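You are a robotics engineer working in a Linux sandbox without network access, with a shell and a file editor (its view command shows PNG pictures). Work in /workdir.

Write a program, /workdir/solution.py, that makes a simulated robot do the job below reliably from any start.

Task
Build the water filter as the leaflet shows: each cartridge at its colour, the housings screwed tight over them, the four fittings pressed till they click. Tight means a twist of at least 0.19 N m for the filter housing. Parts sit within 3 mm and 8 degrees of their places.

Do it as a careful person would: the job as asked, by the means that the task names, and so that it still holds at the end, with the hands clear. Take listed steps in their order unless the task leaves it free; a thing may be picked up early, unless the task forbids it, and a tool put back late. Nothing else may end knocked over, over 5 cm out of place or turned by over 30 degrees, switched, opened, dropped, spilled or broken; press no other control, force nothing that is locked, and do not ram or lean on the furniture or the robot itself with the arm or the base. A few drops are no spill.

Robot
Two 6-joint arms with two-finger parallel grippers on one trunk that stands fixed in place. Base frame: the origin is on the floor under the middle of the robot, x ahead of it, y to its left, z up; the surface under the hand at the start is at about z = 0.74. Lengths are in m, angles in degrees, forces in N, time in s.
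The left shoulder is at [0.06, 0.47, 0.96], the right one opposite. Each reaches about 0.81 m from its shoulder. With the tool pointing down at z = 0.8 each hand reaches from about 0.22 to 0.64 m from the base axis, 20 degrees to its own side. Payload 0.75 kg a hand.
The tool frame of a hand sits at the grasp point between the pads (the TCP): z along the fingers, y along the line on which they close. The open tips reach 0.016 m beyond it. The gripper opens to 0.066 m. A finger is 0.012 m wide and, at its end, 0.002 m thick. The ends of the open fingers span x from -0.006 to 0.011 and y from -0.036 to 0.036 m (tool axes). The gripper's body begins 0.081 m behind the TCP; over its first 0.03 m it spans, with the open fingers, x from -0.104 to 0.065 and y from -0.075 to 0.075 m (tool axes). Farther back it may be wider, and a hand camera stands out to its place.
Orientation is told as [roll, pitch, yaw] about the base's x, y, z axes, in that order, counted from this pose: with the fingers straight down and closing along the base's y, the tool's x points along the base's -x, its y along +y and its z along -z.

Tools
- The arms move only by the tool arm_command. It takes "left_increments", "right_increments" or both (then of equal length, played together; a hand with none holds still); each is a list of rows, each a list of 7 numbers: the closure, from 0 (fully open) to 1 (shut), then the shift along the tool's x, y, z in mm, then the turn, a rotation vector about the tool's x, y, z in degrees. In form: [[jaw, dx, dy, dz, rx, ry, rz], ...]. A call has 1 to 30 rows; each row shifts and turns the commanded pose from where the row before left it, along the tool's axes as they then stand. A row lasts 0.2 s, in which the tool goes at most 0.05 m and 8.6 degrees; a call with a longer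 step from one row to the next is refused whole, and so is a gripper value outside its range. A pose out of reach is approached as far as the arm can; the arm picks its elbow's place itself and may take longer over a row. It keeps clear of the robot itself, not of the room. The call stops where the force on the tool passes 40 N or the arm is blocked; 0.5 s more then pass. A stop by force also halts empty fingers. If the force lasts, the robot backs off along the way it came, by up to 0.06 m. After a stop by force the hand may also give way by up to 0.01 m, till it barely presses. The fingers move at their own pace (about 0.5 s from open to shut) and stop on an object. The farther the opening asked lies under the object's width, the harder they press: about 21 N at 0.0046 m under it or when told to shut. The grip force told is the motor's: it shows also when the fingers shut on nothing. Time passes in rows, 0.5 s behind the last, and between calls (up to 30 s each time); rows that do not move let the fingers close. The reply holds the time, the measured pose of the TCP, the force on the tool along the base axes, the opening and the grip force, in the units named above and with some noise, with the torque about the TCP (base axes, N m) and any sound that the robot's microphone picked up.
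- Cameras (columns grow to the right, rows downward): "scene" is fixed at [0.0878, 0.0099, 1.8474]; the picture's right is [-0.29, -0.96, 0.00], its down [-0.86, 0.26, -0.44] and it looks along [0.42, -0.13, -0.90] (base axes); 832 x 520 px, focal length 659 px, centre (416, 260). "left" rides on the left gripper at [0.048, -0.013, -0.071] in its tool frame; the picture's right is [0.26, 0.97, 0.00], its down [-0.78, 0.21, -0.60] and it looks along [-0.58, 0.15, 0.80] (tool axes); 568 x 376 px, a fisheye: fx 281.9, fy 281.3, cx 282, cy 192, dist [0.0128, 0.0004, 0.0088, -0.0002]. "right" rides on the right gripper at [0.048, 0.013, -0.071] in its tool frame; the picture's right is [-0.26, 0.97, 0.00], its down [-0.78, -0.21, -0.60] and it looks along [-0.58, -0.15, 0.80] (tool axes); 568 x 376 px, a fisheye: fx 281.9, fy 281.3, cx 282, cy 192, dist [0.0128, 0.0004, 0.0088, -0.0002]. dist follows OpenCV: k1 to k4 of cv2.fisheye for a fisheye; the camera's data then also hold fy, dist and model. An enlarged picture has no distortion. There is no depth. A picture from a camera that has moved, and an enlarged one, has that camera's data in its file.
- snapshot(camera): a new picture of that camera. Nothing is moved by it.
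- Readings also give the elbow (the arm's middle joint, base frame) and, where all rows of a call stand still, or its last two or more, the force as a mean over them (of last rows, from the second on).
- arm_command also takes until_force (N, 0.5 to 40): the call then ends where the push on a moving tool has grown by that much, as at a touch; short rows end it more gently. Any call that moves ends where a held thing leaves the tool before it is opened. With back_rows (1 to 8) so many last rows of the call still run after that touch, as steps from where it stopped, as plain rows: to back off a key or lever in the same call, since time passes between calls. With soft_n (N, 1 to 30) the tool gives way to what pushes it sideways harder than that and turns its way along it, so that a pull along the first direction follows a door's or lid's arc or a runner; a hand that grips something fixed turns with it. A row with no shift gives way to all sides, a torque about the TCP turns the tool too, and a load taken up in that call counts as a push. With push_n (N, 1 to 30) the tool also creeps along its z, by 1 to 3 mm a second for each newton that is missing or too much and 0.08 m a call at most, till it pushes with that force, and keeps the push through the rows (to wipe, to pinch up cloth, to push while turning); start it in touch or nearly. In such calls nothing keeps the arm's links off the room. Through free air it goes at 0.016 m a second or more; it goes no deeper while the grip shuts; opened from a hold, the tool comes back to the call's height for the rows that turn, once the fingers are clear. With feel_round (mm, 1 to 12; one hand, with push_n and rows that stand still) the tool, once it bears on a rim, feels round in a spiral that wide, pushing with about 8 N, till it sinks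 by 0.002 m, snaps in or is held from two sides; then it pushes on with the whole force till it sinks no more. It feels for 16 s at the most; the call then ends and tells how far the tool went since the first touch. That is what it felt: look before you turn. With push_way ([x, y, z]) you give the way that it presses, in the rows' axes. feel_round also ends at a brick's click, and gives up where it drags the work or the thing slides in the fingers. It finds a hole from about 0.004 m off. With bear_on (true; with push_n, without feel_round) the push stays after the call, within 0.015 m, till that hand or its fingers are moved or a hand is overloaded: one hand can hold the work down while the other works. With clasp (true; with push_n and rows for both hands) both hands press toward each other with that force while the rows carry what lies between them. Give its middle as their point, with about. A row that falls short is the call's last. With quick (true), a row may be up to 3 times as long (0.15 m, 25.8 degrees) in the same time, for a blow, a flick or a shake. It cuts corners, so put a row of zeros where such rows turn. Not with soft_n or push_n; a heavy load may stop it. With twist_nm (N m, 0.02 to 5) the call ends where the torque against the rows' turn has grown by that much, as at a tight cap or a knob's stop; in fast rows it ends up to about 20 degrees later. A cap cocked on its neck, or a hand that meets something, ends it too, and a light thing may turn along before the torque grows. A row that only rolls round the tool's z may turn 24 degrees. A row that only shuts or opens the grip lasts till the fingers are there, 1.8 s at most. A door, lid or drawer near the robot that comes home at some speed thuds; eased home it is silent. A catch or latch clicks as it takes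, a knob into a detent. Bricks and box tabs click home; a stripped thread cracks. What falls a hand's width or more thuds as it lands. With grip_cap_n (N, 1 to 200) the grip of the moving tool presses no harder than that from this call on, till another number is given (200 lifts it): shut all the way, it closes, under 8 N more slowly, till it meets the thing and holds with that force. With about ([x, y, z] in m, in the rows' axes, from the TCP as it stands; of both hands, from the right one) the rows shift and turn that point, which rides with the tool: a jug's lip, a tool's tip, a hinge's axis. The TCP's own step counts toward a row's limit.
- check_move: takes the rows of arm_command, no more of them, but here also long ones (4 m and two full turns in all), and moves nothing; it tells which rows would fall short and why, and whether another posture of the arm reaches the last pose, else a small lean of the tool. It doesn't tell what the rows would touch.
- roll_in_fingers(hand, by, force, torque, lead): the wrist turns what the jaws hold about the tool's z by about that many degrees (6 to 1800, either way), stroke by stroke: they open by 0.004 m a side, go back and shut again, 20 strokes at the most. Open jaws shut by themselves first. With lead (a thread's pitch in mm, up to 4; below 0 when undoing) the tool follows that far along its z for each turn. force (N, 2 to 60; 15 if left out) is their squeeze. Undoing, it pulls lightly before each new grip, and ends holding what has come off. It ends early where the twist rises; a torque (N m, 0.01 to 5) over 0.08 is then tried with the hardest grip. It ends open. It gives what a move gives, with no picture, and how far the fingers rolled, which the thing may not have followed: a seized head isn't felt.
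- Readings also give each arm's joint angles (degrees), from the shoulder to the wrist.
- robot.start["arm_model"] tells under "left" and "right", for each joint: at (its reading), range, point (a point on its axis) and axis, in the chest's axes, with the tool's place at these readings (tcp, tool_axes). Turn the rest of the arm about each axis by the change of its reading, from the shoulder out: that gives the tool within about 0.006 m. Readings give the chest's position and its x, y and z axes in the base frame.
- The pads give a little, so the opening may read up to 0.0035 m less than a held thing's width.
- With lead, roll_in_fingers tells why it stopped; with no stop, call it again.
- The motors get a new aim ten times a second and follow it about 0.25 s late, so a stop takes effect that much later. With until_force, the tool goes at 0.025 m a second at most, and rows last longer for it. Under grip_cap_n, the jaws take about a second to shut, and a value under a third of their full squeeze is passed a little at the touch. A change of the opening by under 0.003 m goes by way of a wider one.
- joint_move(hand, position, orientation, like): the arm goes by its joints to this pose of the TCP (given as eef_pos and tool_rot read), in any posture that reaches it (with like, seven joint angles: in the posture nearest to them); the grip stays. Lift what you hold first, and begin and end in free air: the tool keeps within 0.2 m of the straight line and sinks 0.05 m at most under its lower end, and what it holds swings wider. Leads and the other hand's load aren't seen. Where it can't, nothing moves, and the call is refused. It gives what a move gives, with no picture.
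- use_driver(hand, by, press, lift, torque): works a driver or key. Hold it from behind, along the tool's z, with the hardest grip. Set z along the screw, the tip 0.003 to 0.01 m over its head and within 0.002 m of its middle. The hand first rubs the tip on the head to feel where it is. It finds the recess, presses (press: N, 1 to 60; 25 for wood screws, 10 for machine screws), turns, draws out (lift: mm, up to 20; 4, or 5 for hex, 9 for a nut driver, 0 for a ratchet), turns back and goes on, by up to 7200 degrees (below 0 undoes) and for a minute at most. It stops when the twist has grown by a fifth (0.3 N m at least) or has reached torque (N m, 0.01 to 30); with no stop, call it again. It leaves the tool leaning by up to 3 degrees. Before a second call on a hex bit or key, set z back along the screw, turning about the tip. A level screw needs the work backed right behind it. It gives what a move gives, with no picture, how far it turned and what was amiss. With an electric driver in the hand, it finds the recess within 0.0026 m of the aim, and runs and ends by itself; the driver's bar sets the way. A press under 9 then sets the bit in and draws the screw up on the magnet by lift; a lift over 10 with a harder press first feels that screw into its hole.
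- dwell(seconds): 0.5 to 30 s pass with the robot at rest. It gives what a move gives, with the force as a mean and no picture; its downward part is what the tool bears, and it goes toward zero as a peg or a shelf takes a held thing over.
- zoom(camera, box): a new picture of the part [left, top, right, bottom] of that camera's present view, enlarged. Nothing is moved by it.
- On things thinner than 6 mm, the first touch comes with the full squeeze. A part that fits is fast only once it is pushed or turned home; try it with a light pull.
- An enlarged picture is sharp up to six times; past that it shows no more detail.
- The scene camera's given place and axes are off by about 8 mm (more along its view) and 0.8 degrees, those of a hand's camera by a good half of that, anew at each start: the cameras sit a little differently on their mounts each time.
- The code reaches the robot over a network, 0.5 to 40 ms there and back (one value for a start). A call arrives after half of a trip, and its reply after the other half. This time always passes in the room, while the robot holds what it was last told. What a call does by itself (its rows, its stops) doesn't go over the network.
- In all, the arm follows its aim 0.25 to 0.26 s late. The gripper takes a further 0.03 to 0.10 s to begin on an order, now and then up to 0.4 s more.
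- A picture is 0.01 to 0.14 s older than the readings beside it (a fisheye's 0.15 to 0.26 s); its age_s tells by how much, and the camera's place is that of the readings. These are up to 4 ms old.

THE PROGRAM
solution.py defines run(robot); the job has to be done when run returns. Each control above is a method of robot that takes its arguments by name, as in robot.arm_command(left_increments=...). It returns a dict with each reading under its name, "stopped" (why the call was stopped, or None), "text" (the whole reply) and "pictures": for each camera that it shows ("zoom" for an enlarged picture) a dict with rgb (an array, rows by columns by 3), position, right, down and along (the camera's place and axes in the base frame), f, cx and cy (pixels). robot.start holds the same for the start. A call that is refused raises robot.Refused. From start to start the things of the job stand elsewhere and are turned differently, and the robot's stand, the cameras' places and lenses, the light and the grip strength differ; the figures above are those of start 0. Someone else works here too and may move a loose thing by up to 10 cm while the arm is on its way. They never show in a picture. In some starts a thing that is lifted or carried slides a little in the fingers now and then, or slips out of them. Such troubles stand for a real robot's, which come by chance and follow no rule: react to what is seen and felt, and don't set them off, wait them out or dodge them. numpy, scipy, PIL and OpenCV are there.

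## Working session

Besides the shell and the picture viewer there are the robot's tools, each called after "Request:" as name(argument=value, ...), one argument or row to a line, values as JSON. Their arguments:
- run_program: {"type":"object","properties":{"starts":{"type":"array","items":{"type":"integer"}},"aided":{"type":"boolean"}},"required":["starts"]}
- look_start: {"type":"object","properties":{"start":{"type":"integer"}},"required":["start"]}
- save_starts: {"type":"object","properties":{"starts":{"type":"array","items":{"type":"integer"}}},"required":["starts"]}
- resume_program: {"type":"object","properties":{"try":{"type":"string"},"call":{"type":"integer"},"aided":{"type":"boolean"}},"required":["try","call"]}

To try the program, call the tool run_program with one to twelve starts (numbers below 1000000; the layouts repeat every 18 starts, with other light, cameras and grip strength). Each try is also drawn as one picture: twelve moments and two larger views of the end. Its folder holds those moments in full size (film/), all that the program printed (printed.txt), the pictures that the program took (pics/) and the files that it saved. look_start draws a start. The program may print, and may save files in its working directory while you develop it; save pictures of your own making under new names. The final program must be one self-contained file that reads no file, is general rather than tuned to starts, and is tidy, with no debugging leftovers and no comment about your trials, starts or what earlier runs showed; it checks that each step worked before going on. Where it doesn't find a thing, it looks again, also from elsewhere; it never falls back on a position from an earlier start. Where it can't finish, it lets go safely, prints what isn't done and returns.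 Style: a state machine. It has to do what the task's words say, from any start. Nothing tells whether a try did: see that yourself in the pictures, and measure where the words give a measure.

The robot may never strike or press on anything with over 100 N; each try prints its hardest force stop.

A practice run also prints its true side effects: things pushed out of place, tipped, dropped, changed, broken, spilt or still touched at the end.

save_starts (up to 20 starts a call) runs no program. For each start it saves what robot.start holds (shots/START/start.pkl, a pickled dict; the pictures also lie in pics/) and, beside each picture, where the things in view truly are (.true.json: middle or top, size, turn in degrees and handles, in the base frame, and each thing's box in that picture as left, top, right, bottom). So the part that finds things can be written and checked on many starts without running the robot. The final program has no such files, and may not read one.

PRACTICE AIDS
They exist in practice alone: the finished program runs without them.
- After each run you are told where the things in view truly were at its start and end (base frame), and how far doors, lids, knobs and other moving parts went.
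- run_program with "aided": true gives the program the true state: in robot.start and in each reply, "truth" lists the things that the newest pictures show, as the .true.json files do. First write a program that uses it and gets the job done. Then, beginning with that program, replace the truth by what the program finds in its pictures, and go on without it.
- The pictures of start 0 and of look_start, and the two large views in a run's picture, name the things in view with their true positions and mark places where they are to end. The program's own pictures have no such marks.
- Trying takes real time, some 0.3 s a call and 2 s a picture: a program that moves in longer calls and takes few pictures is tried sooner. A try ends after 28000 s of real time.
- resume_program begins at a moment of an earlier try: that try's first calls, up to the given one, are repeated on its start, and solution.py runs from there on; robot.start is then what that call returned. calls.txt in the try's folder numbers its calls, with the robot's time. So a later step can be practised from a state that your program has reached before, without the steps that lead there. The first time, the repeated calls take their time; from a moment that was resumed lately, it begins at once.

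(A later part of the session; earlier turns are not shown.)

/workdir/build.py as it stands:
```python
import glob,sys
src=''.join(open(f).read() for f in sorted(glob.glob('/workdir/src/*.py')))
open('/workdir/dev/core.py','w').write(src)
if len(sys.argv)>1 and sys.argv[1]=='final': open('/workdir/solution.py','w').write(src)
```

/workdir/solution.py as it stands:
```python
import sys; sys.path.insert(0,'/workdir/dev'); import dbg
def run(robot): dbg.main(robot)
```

```bash
cd /workdir; cat src/a_geometry.py src/b_shape.py
```

```text
"""Builds the water filter with two arms, as a state machine over what the cameras show.

Every part has a shape model.  The scene camera finds the parts, the hand cameras measure each
part against the fingers or against the filter base, and a planner picks grasps that are in reach
and clear of everything else.  Lengths are in metres, angles in radians, poses are 4 x 4 matrices.
"""
import os
import re
import time

os.environ.setdefault("OPENBLAS_NUM_THREADS", "1")

from contextlib import contextmanager
from dataclasses import dataclass
from functools import partial

import cv2
import numpy as np
from scipy.sparse.csgraph import dijkstra
from scipy.spatial import ConvexHull
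from scipy.spatial.transform import Rotation

cv2.setNumThreads(1)

DEG = np.pi / 180
MM = 1e-3
UP = np.array([0.0, 0.0, 1.0])


# ---------------------------------------------------------------------------------- geometry

def rot_x(a):
    c, s = np.cos(a), np.sin(a)
    return np.array([[1, 0, 0], [0, c, -s], [0, s, c]])


def rot_y(a):
    c, s = np.cos(a), np.sin(a)
    return np.array([[c, 0, s], [0, 1, 0], [-s, 0, c]])


def rot_z(a):
    c, s = np.cos(a), np.sin(a)
    return np.array([[c, -s, 0], [s, c, 0], [0, 0, 1]])


def rot(vector):
    return Rotation.from_rotvec(vector).as_matrix()


def rotvec(matrix):
    return Rotation.from_matrix(matrix).as_rotvec()


def frame(rotation=None, origin=(0, 0, 0)):
    pose = np.eye(4)
    if rotation is not None:
        pose[:3, :3] = rotation
    pose[:3, 3] = origin
    return pose


def shift(vector):
    return frame(None, vector)


def inverse(pose):
    return frame(pose[:3, :3].T, -pose[:3, :3].T @ pose[:3, 3])


def apply(pose, points):
    return np.asarray(points) @ pose[:3, :3].T + pose[:3, 3]


def norm(vectors):
    return np.sqrt(np.einsum("...k,...k", vectors, vectors))


def unit(vectors):
    return vectors / np.maximum(norm(vectors), 1e-12)[..., None]


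def cross(a, b):
    return np.array([a[1] * b[2] - a[2] * b[1], a[2] * b[0] - a[0] * b[2], a[0] * b[1] - a[1] * b[0]])


def circle(axis, count):
    """Directions all round the axis, and the tangents there."""
    angles = np.arange(count)[:, None] * 2 * np.pi / count
    first = unit(cross(axis, (0.3, 0.8, 0.5)))
    second = cross(axis, first)
    return np.cos(angles) * first + np.sin(angles) * second, np.cos(angles) * second - np.sin(angles) * first


def angle_between(a, b):
    return np.arccos(np.clip(unit(a) @ unit(b), -1, 1))


def wrap(angle):
    return (angle + np.pi) % (2 * np.pi) - np.pi


def heading(vector):
    return np.arctan2(vector[1], vector[0])


def turn_onto(a, b):
    """The least rotation that takes direction a to direction b."""
    return rot(unit(cross(a, b)) * angle_between(a, b))


def moved(pose, twist, pivot):
    """The pose, turned by twist[3:] about the pivot and shifted by twist[:3]."""
    turn = rot(twist[3:])
    return frame(turn, pivot + twist[:3] - turn @ pivot) @ pose


def twist_between(a, b, pivot):
    """The twist about the pivot that takes pose a to pose b."""
    change = b @ inverse(a)
    return np.concatenate([apply(change, pivot) - pivot, rotvec(change[:3, :3])])


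def twist_map(origin, point, axes):
    """Turns a twist about the origin, given in these axes, into a twist about the point."""
    return np.block([[axes, np.cross(axes.T, point - origin).T], [np.zeros((3, 3)), axes]])


def blend(a, b, share):
    turn = rotvec(a[:3, :3].T @ b[:3, :3])
    return frame(a[:3, :3] @ rot(turn * share), a[:3, 3] + (b[:3, 3] - a[:3, 3]) * share)


def gap_between(a, b):
    """Distance and angle from one pose to another."""
    cosine = (np.sum(a[:3, :3] * b[:3, :3]) - 1) / 2
    return norm(a[:3, 3] - b[:3, 3]), np.arccos(np.clip(cosine, -1, 1))


# ------------------------------------------------------------------------------ shape models

class Shape:
    """A body of cones and convex hulls, with the edges by which a picture shows it.

    Sizes are given in millimetres.  An edge's tone is +1 where the body is brighter than what
    lies beside it, -1 where it is darker and 0 where that is not known.
    """

    def __init__(self):
        self.cones, self.opaque, self.hulls, self.rings, self.lines = [], [], [], [], []
        self.points = np.zeros((0, 3))      # spread over the surface

    def lathe(self, profile, origin=(0, 0, 0), axis=UP, tone=0, creases=(), shown=True, clear=False):
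        """Adds a body of revolution; profile lists (height, radius) from its foot upward."""
        origin, axis = np.array(origin) * MM, unit(np.array(axis, float))
        profile = np.array([(profile[0][0], 0), *profile, (profile[-1][0], 0)]) * MM
        normals = unit(np.diff(profile, axis=0)[:, ::-1] * [-1, 1])
        for (h0, r0), (h1, r1) in zip(profile, profile[1:]):
            if h1 > h0:
                self.cones.append((origin + axis * h0, axis, h1 - h0, r0, r1, tone if shown else None))
                self.opaque += [] if clear else self.cones[-1:]
                for share in np.linspace(0, 1, int((h1 - h0) / 0.02) + 2):
                    rim = circle(axis, 12 if r0 > 0.008 else 6)[0] * (r0 + (r1 - r0) * share)
                    self.points = np.vstack([self.points, origin + axis * (h0 + (h1 - h0) * share) + rim])
        for i, (height, radius) in enumerate(profile[1:-1]):
            below, above = normals[i], normals[i + 1]
            convex = below[0] * above[1] - below[1] * above[0] < 0
            if shown and (convex or i in creases):
                self.rings.append((origin + axis * height, axis, radius, tone, (below, above), i in creases))
        return self

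    def ring(self, centre, radius, tone=0, axis=UP):
        self.rings.append((np.array(centre) * MM, np.array(axis, float), radius * MM, tone, None, True))
        return self

    def line(self, corners, tone=0):
        """Adds a chain of edges, with the body on their left as seen from outside."""
        corners = np.array(corners) * MM
        self.lines += [(a, b, tone) for a, b in zip(corners, corners[1:])]
        return self

    def hull(self, corners):
        planes = ConvexHull(np.array(corners) * MM).equations
        self.hulls.append(np.unique(planes.round(7), axis=0))
        self.points = np.vstack([self.points, np.array(corners) * MM])
        return self

    def box(self, low, high, tone=None):
        (x0, y0, z0), (x1, y1, z1) = low, high
        self.hull([(x, y, z) for x in (x0, x1) for y in (y0, y1) for z in (z0, z1)])
        if tone is not None:
            self.line([(x0, y0, z1), (x1, y0, z1), (x1, y1, z1), (x0, y1, z1), (x0, y0, z1)], tone)
        return self

    def edges(self, eye, spacing):
        """Points, tangents and tones of the edges that an eye at this place sees."""
        parts = []
        lines = list(self.lines)
        for foot, axis, length, r0, r1, tone in self.cones:
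            to_eye = eye - foot
            across = to_eye - axis * (to_eye @ axis)
            cosine = (r0 + (r1 - r0) / length * (to_eye @ axis)) / max(norm(across), 1e-9)
            if tone is not None and abs(cosine) < 1:
                across = unit(across)
                for side in (1, -1):
                    out = across * cosine + cross(axis, across) * side * np.sqrt(1 - cosine ** 2)
                    ends = (foot + out * r0, foot + axis * length + out * r1)
                    lines.append((*ends[::side], tone))
        for a, b, tone in lines:
            count = int(norm(b - a) / spacing + 0.5)
            shares = (np.arange(count)[:, None] + 0.5) / max(count, 1)
            parts.append((a + (b - a) * shares, np.tile(unit(b - a), (count, 1)), np.full(count, tone)))
        for centre, axis, radius, tone, faces, crease in self.rings:
            count = max(8, int(2 * np.pi * radius / spacing))
            out, tangents = circle(axis, count)
            points = centre + out * radius
            tones, keep = np.full(count, tone), np.ones(count, bool)
            if faces is not None:
                below, above = (np.sum((n[0] * axis + n[1] * out) * (eye - points), 1) > 0 for n in faces)
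                tangents[below & ~above] *= -1
                tones[below & above] = 0
                keep = (below != above) | (below & above & crease)
            parts.append((points[keep], tangents[keep], tones[keep]))
        points, tangents, tones = (np.concatenate(column) for column in zip(*parts))
        seen = ~self.hides(eye, points + unit(eye - points) * 0.3 * MM, -0.1 * MM)
        return points[seen], tangents[seen], tones[seen]

    def hides(self, eye, points, grow):
        """Which of the points the body, grown by this much, hides from the eye."""
        rays = points - eye
        hidden = np.zeros(len(points), bool)
        for foot, axis, length, r0, r1, _ in self.opaque:
            start, slope = eye - foot, (r1 - r0) / length
            h0, climb = start @ axis, rays @ axis
            climb = np.where(np.abs(climb) < 1e-9, 1e-9, climb)
            pad = max(grow, 0)
            ends = (-pad - h0) / climb, (length + pad - h0) / climb
            near, far = np.maximum(np.minimum(*ends), 0), np.minimum(np.maximum(*ends), 1)
            radius = r0 + grow + slope * h0
            a = np.sum(rays * rays, 1) - climb ** 2 * (1 + slope ** 2)
            b = rays @ start - climb * (h0 + slope * radius)
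            c = start @ start - h0 ** 2 - radius ** 2
            vertex = np.clip(-b / np.where(np.abs(a) < 1e-12, 1e-12, a), near, far)
            least = np.minimum.reduce([(a * t + 2 * b) * t + c for t in (near, far, vertex)])
            hidden |= (near < far) & (least < 0)
        for planes in self.hulls:
            rate = rays @ planes[:, :3].T
            rate = np.where(np.abs(rate) < 1e-12, 1e-12, rate)
            entry = (grow - planes[:, 3] - planes[:, :3] @ eye) / rate
            near = np.where(rate < 0, entry, 0).max(1, initial=0)
            far = np.where(rate > 0, entry, 1).min(1, initial=1)
            hidden |= near < far
        return hidden

    def distance(self, points):
        """About how far each point is from the body; negative inside."""
        least = np.full(points.shape[:-1], np.inf)
        for foot, axis, length, r0, r1, _ in self.cones:
            offset = points - foot
            height = offset @ axis
            radial = np.sqrt(np.maximum(np.sum(offset * offset, -1) - height ** 2, 0))
            side = radial - r0 - (r1 - r0) * np.clip(height / length, 0, 1)
            end = np.maximum(-height, height - length)
            outside = np.hypot(np.maximum(side, 0), np.maximum(end, 0))
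            least = np.minimum(least, outside + np.minimum(np.maximum(side, end), 0))
        for planes in self.hulls:
            least = np.minimum(least, (points @ planes[:, :3].T + planes[:, 3]).max(-1))
        return least
```

```bash
cd /workdir; cat src/c_vision.py; python3 -m pyflakes dev/core.py 2>&1 | head; awk 'length>140' dev/core.py | wc -l
```

```text
# ------------------------------------------------------------------------------------ vision

class View:
    """A picture without distortion, and the camera that took it."""

    def __init__(self, picture, camera):
        self.rgb, self.camera = picture["rgb"], camera
        self.focal, self.centre = picture["f"], np.array([picture["cx"], picture["cy"]])
        self.size = np.array(self.rgb.shape[1::-1])
        self.smooth = cv2.GaussianBlur(self.rgb.astype(np.float32), (0, 0), 0.7) + 25
        self.blank = cv2.dilate(cv2.erode(np.uint8(self.rgb.max(2) == 0), np.ones((3, 3))), np.ones((13, 13))) > 0
        self.fields, self.sweeps = {}, {}
        self.pose = camera.pose

    @property
    def eye(self):
        return self.pose[:3, 3]

    def project(self, points):
        local = (points - self.eye) @ self.pose[:3, :3]
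        return local[..., :2] / np.maximum(local[..., 2:], 1e-3) * self.focal + self.centre

    def rays(self, pixels):
        flat = (np.asarray(pixels) - self.centre) / self.focal
        return np.concatenate([flat, np.ones_like(flat[..., :1])], -1) @ self.pose[:3, :3].T

    def on_level(self, pixels, height):
        rays = self.rays(pixels)
        return self.eye + rays * ((height - self.eye[2]) / rays[..., 2])[..., None]

    def contains(self, pixels, border=3):
        x, y = np.moveaxis(np.clip(pixels, 0, self.size - 1).astype(int), -1, 0)
        return np.all((pixels >= border) & (pixels < self.size - border), -1) & ~self.blank[y, x]

    def pixel_size(self, point):
        return max((point - self.eye) @ self.pose[:3, 2], 0.03) / self.focal

    def sample(self, image, pixels):
        pixels = pixels.astype(np.float32)
        return cv2.remap(image, pixels[..., 0], pixels[..., 1], cv2.INTER_LINEAR, borderMode=cv2.BORDER_REPLICATE)

    def colours(self, pixels):
        """Brightness, redness and blueness at the pixels, as logarithms against the camera's white."""
        x, y = np.moveaxis(np.clip(pixels, 0, self.size - 1).astype(int), -1, 0)
        red, green, blue = np.moveaxis(np.log((self.smooth[y, x] - 25) / self.camera.white + 0.05), -1, 0)
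        return np.stack([(red + green + blue) / 3, red - green, blue - green], -1)

    def edge_field(self, blur):
        """Thin edges as doubled-angle vectors, spread so that a line scores 1 on itself."""
        if None not in self.fields:
            gx, gy = (cv2.Sobel(self.smooth, cv2.CV_32F, *order, scale=1 / 8) for order in ((1, 0), (0, 1)))
            cos2, sin2 = np.mean(gx * gx - gy * gy, 2), np.mean(2 * gx * gy, 2)
            contrast = np.sqrt(np.mean((gx * gx + gy * gy) / self.smooth ** 2, 2))
            power = np.hypot(cos2, sin2) + 1e-12
            angle = np.arctan2(sin2, cos2) / 2
            x, y = np.meshgrid(*(np.arange(n, dtype=np.float32) for n in self.size))
            ahead, behind = (cv2.remap(power, x + k * np.cos(angle), y + k * np.sin(angle), cv2.INTER_LINEAR) for k in (1, -1))
            weight = np.clip((contrast - 0.008) / 0.022, 0, 1) * (power >= ahead) * (power >= behind)
            self.fields[None] = np.dstack([cos2, sin2]) * (weight / power)[..., None]
        if blur not in self.fields:
            field = cv2.GaussianBlur(self.fields[None], (0, 0), blur) * np.float32(2.5 * blur)
            self.fields[blur] = field / np.maximum(norm(field), 1)[..., None]
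        return self.fields[blur]

    def is_busy(self, points, radius):
        """Whether the picture has edges within this distance of each point."""
        self.edge_field(1.5)
        width = 2 * int(radius / self.pixel_size(np.median(points, axis=0))) + 5
        amount = cv2.blur(norm(self.fields[None]), (width, width)) * width
        x, y = self.project(points).astype(int).T
        return amount[y, x] > 0.9


def camera_pose(picture):
    axes = np.column_stack([picture["right"], picture["down"], picture["along"]])
    return frame(Rotation.from_matrix(axes).as_matrix(), picture["position"])


@dataclass
class Match:
    pose: np.ndarray
    support: float      # share of the visible edge points that lie on an edge of the picture
    count: int          # visible edge points
    strain: float       # how far the pose lies from the guess, in standard deviations
    information: np.ndarray

    @property
    def merit(self):
        return self.support - 0.003 * self.strain ** 2


def spread(across, height=None, tilt=0.0, yaw=None):
    """Columns that span the uncertainty of a pose, as twists."""
    return np.diag([across, across, across if height is None else height, tilt, tilt, tilt if yaw is None else yaw])


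class Fitter:
    """Fits the pose of a rigid group of shapes to the edges of one picture."""

    def __init__(self, view, members, pivot, hiders=(), roughness=0.15 * MM):
        self.view, self.members, self.pivot = view, members, np.asarray(pivot)
        self.hiders, self.roughness = hiders, roughness

    def outline(self, pose, step=5.0, border=3):
        """The edges that the camera sees; with no border, also those outside the picture."""
        view = self.view
        spacing = step * view.pixel_size(apply(pose, self.pivot))
        placed = [(shape, pose @ at) for shape, at in self.members]
        parts = []
        for i, (shape, at) in enumerate(placed):
            points, tangents, tones = shape.edges(apply(inverse(at), view.eye), spacing)
            points, tangents = apply(at, points), tangents @ at[:3, :3].T
            keep = (points - view.eye) @ view.pose[:3, 2] > 0.015
            if border is not None:
                keep &= view.contains(view.project(points), border)
            for other, where, grow in [(*m, 0.5 * MM) for m in placed[:i] + placed[i + 1:]] + list(self.hiders):
                back = inverse(where)
                keep[keep] = ~other.hides(apply(back, view.eye), apply(back, points[keep]), grow)
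            parts.append((points[keep], tangents[keep], tones[keep]))
        return [np.concatenate(column) for column in zip(*parts)]

    def directions(self, points, tangents):
        pixels = self.view.project(points)
        return pixels, unit(self.view.project(points + tangents * 1e-4) - pixels)

    def scores(self, points, tangents, twists, pivot, blur):
        """How well the outline lies on edges of the picture after each of these twists."""
        view = self.view
        turns, to_camera = rot(twists[:, 3:]), view.pose[:3, :3]
        axes = (turns.transpose(0, 2, 1) @ to_camera).astype(np.float32)
        offset = ((pivot + twists[:, :3] - view.eye) @ to_camera).astype(np.float32)
        local = (points - pivot).astype(np.float32) @ axes + offset[:, None]
        flat = local[..., :2] / np.maximum(local[..., 2:], np.float32(0.01))
        along = tangents.astype(np.float32) @ axes
        dx, dy = (along[..., k] - flat[..., k] * along[..., 2] for k in (0, 1))
        pixels = flat * np.float32(view.focal) + view.centre.astype(np.float32)
        field = cv2.remap(view.edge_field(blur), pixels[..., 0], pixels[..., 1], cv2.INTER_NEAREST)
        return np.mean((field[..., 0] * (dy * dy - dx * dx) - field[..., 1] * 2 * dx * dy) / (dx * dx + dy * dy + 1e-9), 1)

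    def slide(self, pose, places, turns, step):
        """The best poses among those with the pivot at these places and turned by these angles."""
        view, pivot, found = self.view, apply(pose, self.pivot), []
        points, tangents, _ = self.outline(pose, 3.0, None)
        chosen = np.linspace(0, len(points) - 1, min(len(points), 72)).astype(int)
        field = view.edge_field(float(np.clip(2 ** np.round(np.log2(0.55 * step / view.pixel_size(pivot))), 1, 16)))
        offsets = (view.project(places) - view.project(pivot)).astype(np.float32)
        for turn in turns:
            pixels, along = self.directions((points[chosen] - pivot) @ rot_z(turn).T + pivot, tangents[chosen] @ rot_z(turn).T)
            weights = np.column_stack([along[:, 1] ** 2 - along[:, 0] ** 2, -2 * along[:, 0] * along[:, 1]]) / len(chosen)
            values = cv2.remap(field, offsets[:, None] + pixels.astype(np.float32), None, cv2.INTER_NEAREST)
            scores = values.reshape(len(places), -1) @ weights.ravel().astype(np.float32)
            for _ in range(3):
                best = scores.argmax()
                found.append((scores[best], turn, places[best]))
                scores[norm(places - places[best]) < 3 * step] = -1
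        found.sort(key=lambda entry: -entry[0])
        return [(score, frame(rot_z(turn), place) @ shift(-pivot) @ pose) for score, turn, place in found[:8]]

    def search(self, guess, doubt, effort, keep):
        """The likeliest poses within the doubt about the guess, by a shrinking random search."""
        points, tangents, _ = self.outline(guess)
        if len(points) < 12:
            return []
        chosen = np.linspace(0, len(points) - 1, min(len(points), 120)).astype(int)
        points, tangents = points[chosen], tangents[chosen]
        pivot = apply(guess, self.pivot)
        random = np.random.default_rng(1)
        steps = random.standard_normal((int(3000 * effort), doubt.shape[1])) * 1.2
        steps[0] = 0
        slopes = (self.slopes(points, self.directions(points, tangents)[1], pivot) @ doubt)
        values, vectors = np.linalg.eigh(slopes.T @ slopes / len(points))
        pixels = np.sqrt(np.maximum(values, 1e-9))
        blurs = [blur for blur in (12, 6, 3) if blur < pixels.max() * 0.6] + [1.5]
        for blur in blurs:
            for _ in range(2):
                merit = self.scores(points, tangents, steps @ doubt.T, pivot, blur) - 0.004 * np.sum(steps ** 2, 1)
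                order = np.argsort(-merit)
                best = self.distinct(steps[order[:400]], vectors * pixels, blur, 24)
                stride = vectors * np.minimum(blur * 0.7 / pixels, 0.7)
                steps = np.vstack([best, np.repeat(best, 36, 0) + random.standard_normal((36 * len(best), len(pixels))) @ stride.T])
        return [moved(guess, doubt @ step, pivot) for step in self.distinct(best, vectors * pixels, 3.0, keep)]

    @staticmethod
    def distinct(steps, metric, apart, count):
        places, kept = steps @ metric, []
        free = np.ones(len(steps), bool)
        while free.any() and len(kept) < count:
            kept.append(np.argmax(free))
            free &= norm(places - places[kept[-1]]) > apart
        return steps[kept]

    def slopes(self, points, along, pivot):
        """Pixels by which each edge point moves across its edge, per unit of twist."""
        view = self.view
        local = (points - view.eye) @ view.pose[:3, :3]
        across = np.column_stack([-along[:, 1], along[:, 0]])
        rate = np.column_stack([across, -np.sum(across * local[:, :2], 1) / local[:, 2]]) * (view.focal / local[:, 2:])
        rate = rate @ view.pose[:3, :3].T
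        return np.hstack([rate, np.cross(points - pivot, rate)])

    def offsets(self, pixels, along, tones, reach):
        """For each edge point, how far across it the picture's edge lies, and how clear it is."""
        across = np.column_stack([-along[:, 1], along[:, 0]])
        steps = np.arange(-reach - 2, reach + 2.1, 0.5)
        grid = pixels[:, None] + across[:, None] * steps[:, None]
        profile = sum(self.view.sample(self.view.smooth, grid + k * along[:, None]) for k in (-1.5, 0, 1.5)) / 3
        rise = (profile[:, 4:] - profile[:, :-4]) / 2
        steep = norm(rise)
        clear = norm(rise / profile[:, 2:-2])[:, 1:-1] / np.sqrt(3)
        fits = (rise[:, 1:-1] @ np.float32([0.25, 0.25, 0.5])) * tones[:, None] <= 0
        left, middle, right = steep[:, :-2], steep[:, 1:-1], steep[:, 2:]
        peak = (middle >= left) & (middle > right) & fits & (clear > 0.01)
        merit = peak * np.minimum(clear, 0.15) ** 0.7 * np.exp(-(steps[3:-3] / (reach + 0.5)) ** 2)
        best = np.arange(len(pixels)), merit.argmax(1)
        left, middle, right, found = left[best], middle[best], right[best], merit[best] > 0
        offset = steps[3:-3][best[1]] + 0.25 * (left - right) / np.minimum(left - 2 * middle + right, -1e-9)
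        return np.where(found, offset, 0), found * np.minimum(clear[best] / 0.035, 1)

    def refine(self, start, guess, doubt, reaches=(5, 3, 2)):
        """Weighs the edges near the outline against the doubt; the outline may swell or shrink a little."""
        pivot = apply(guess, self.pivot)
        step = np.linalg.lstsq(doubt, twist_between(guess, start, pivot), rcond=None)[0]
        pose = moved(guess, doubt @ step, pivot)
        noise = max(0.45, 0.7 * self.roughness / self.view.pixel_size(pivot))
        for reach in reaches:
            points, tangents, tones = self.outline(pose)
            if len(points) < 12:
                return Match(pose, 0.0, len(points), 0.0, np.zeros((6, 6)))
            pixels, along = self.directions(points, tangents)
            reach *= max(1.0, noise / 0.7)
            offset, clear = self.offsets(pixels, along, tones, reach)
            slopes = np.column_stack([self.slopes(points, along, apply(pose, self.pivot)), np.full(len(points), 1.2 * noise)])
            rates, change = np.hstack([slopes[:, :6] @ doubt, slopes[:, 6:]]), np.zeros(len(step) + 1)
            for width in (2.0, 1.3, 0.9, 0.7):
                miss = (offset - rates @ change) / (width * reach)
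                weight = clear * np.maximum(1 - miss ** 2, 0) ** 2 / noise ** 2 * min(1, 16 / len(points))
                normal = rates.T @ (rates * weight[:, None]) + np.eye(len(change))
                change = np.linalg.solve(normal, rates.T @ (weight * offset) - np.append(step, 0))
            step = step + change[:-1]
            pose = moved(guess, doubt @ step, pivot)
        support = np.mean(clear * np.exp(-0.5 * ((offset - rates @ change) / (2 * noise)) ** 2))
        full = slopes.T @ (slopes * weight[:, None])
        information = full[:6, :6] - np.outer(full[6, :6], full[6, :6]) / (full[6, 6] + 1)
        return Match(pose, support, len(points), np.hypot(norm(step), change[-1]), information)

    def fit(self, guess, doubt, effort=1.0, keep=3):
        matches = [self.refine(start, guess, doubt) for start in self.search(guess, doubt, effort, keep)]
        if not matches:
            return Match(guess, 0.0, 0, 0.0, np.zeros((6, 6)))
        best = max(matches, key=lambda match: match.merit)
        return self.refine(best.pose, guess, doubt, (3, 2))
python3.13: No module named pyflakes
3
```

```bash
cd /workdir; python3 build.py final; rm -rf dev/src_024; cp -r src dev/src_024; python3 -c "import solution"
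```

```text
(no output)
```

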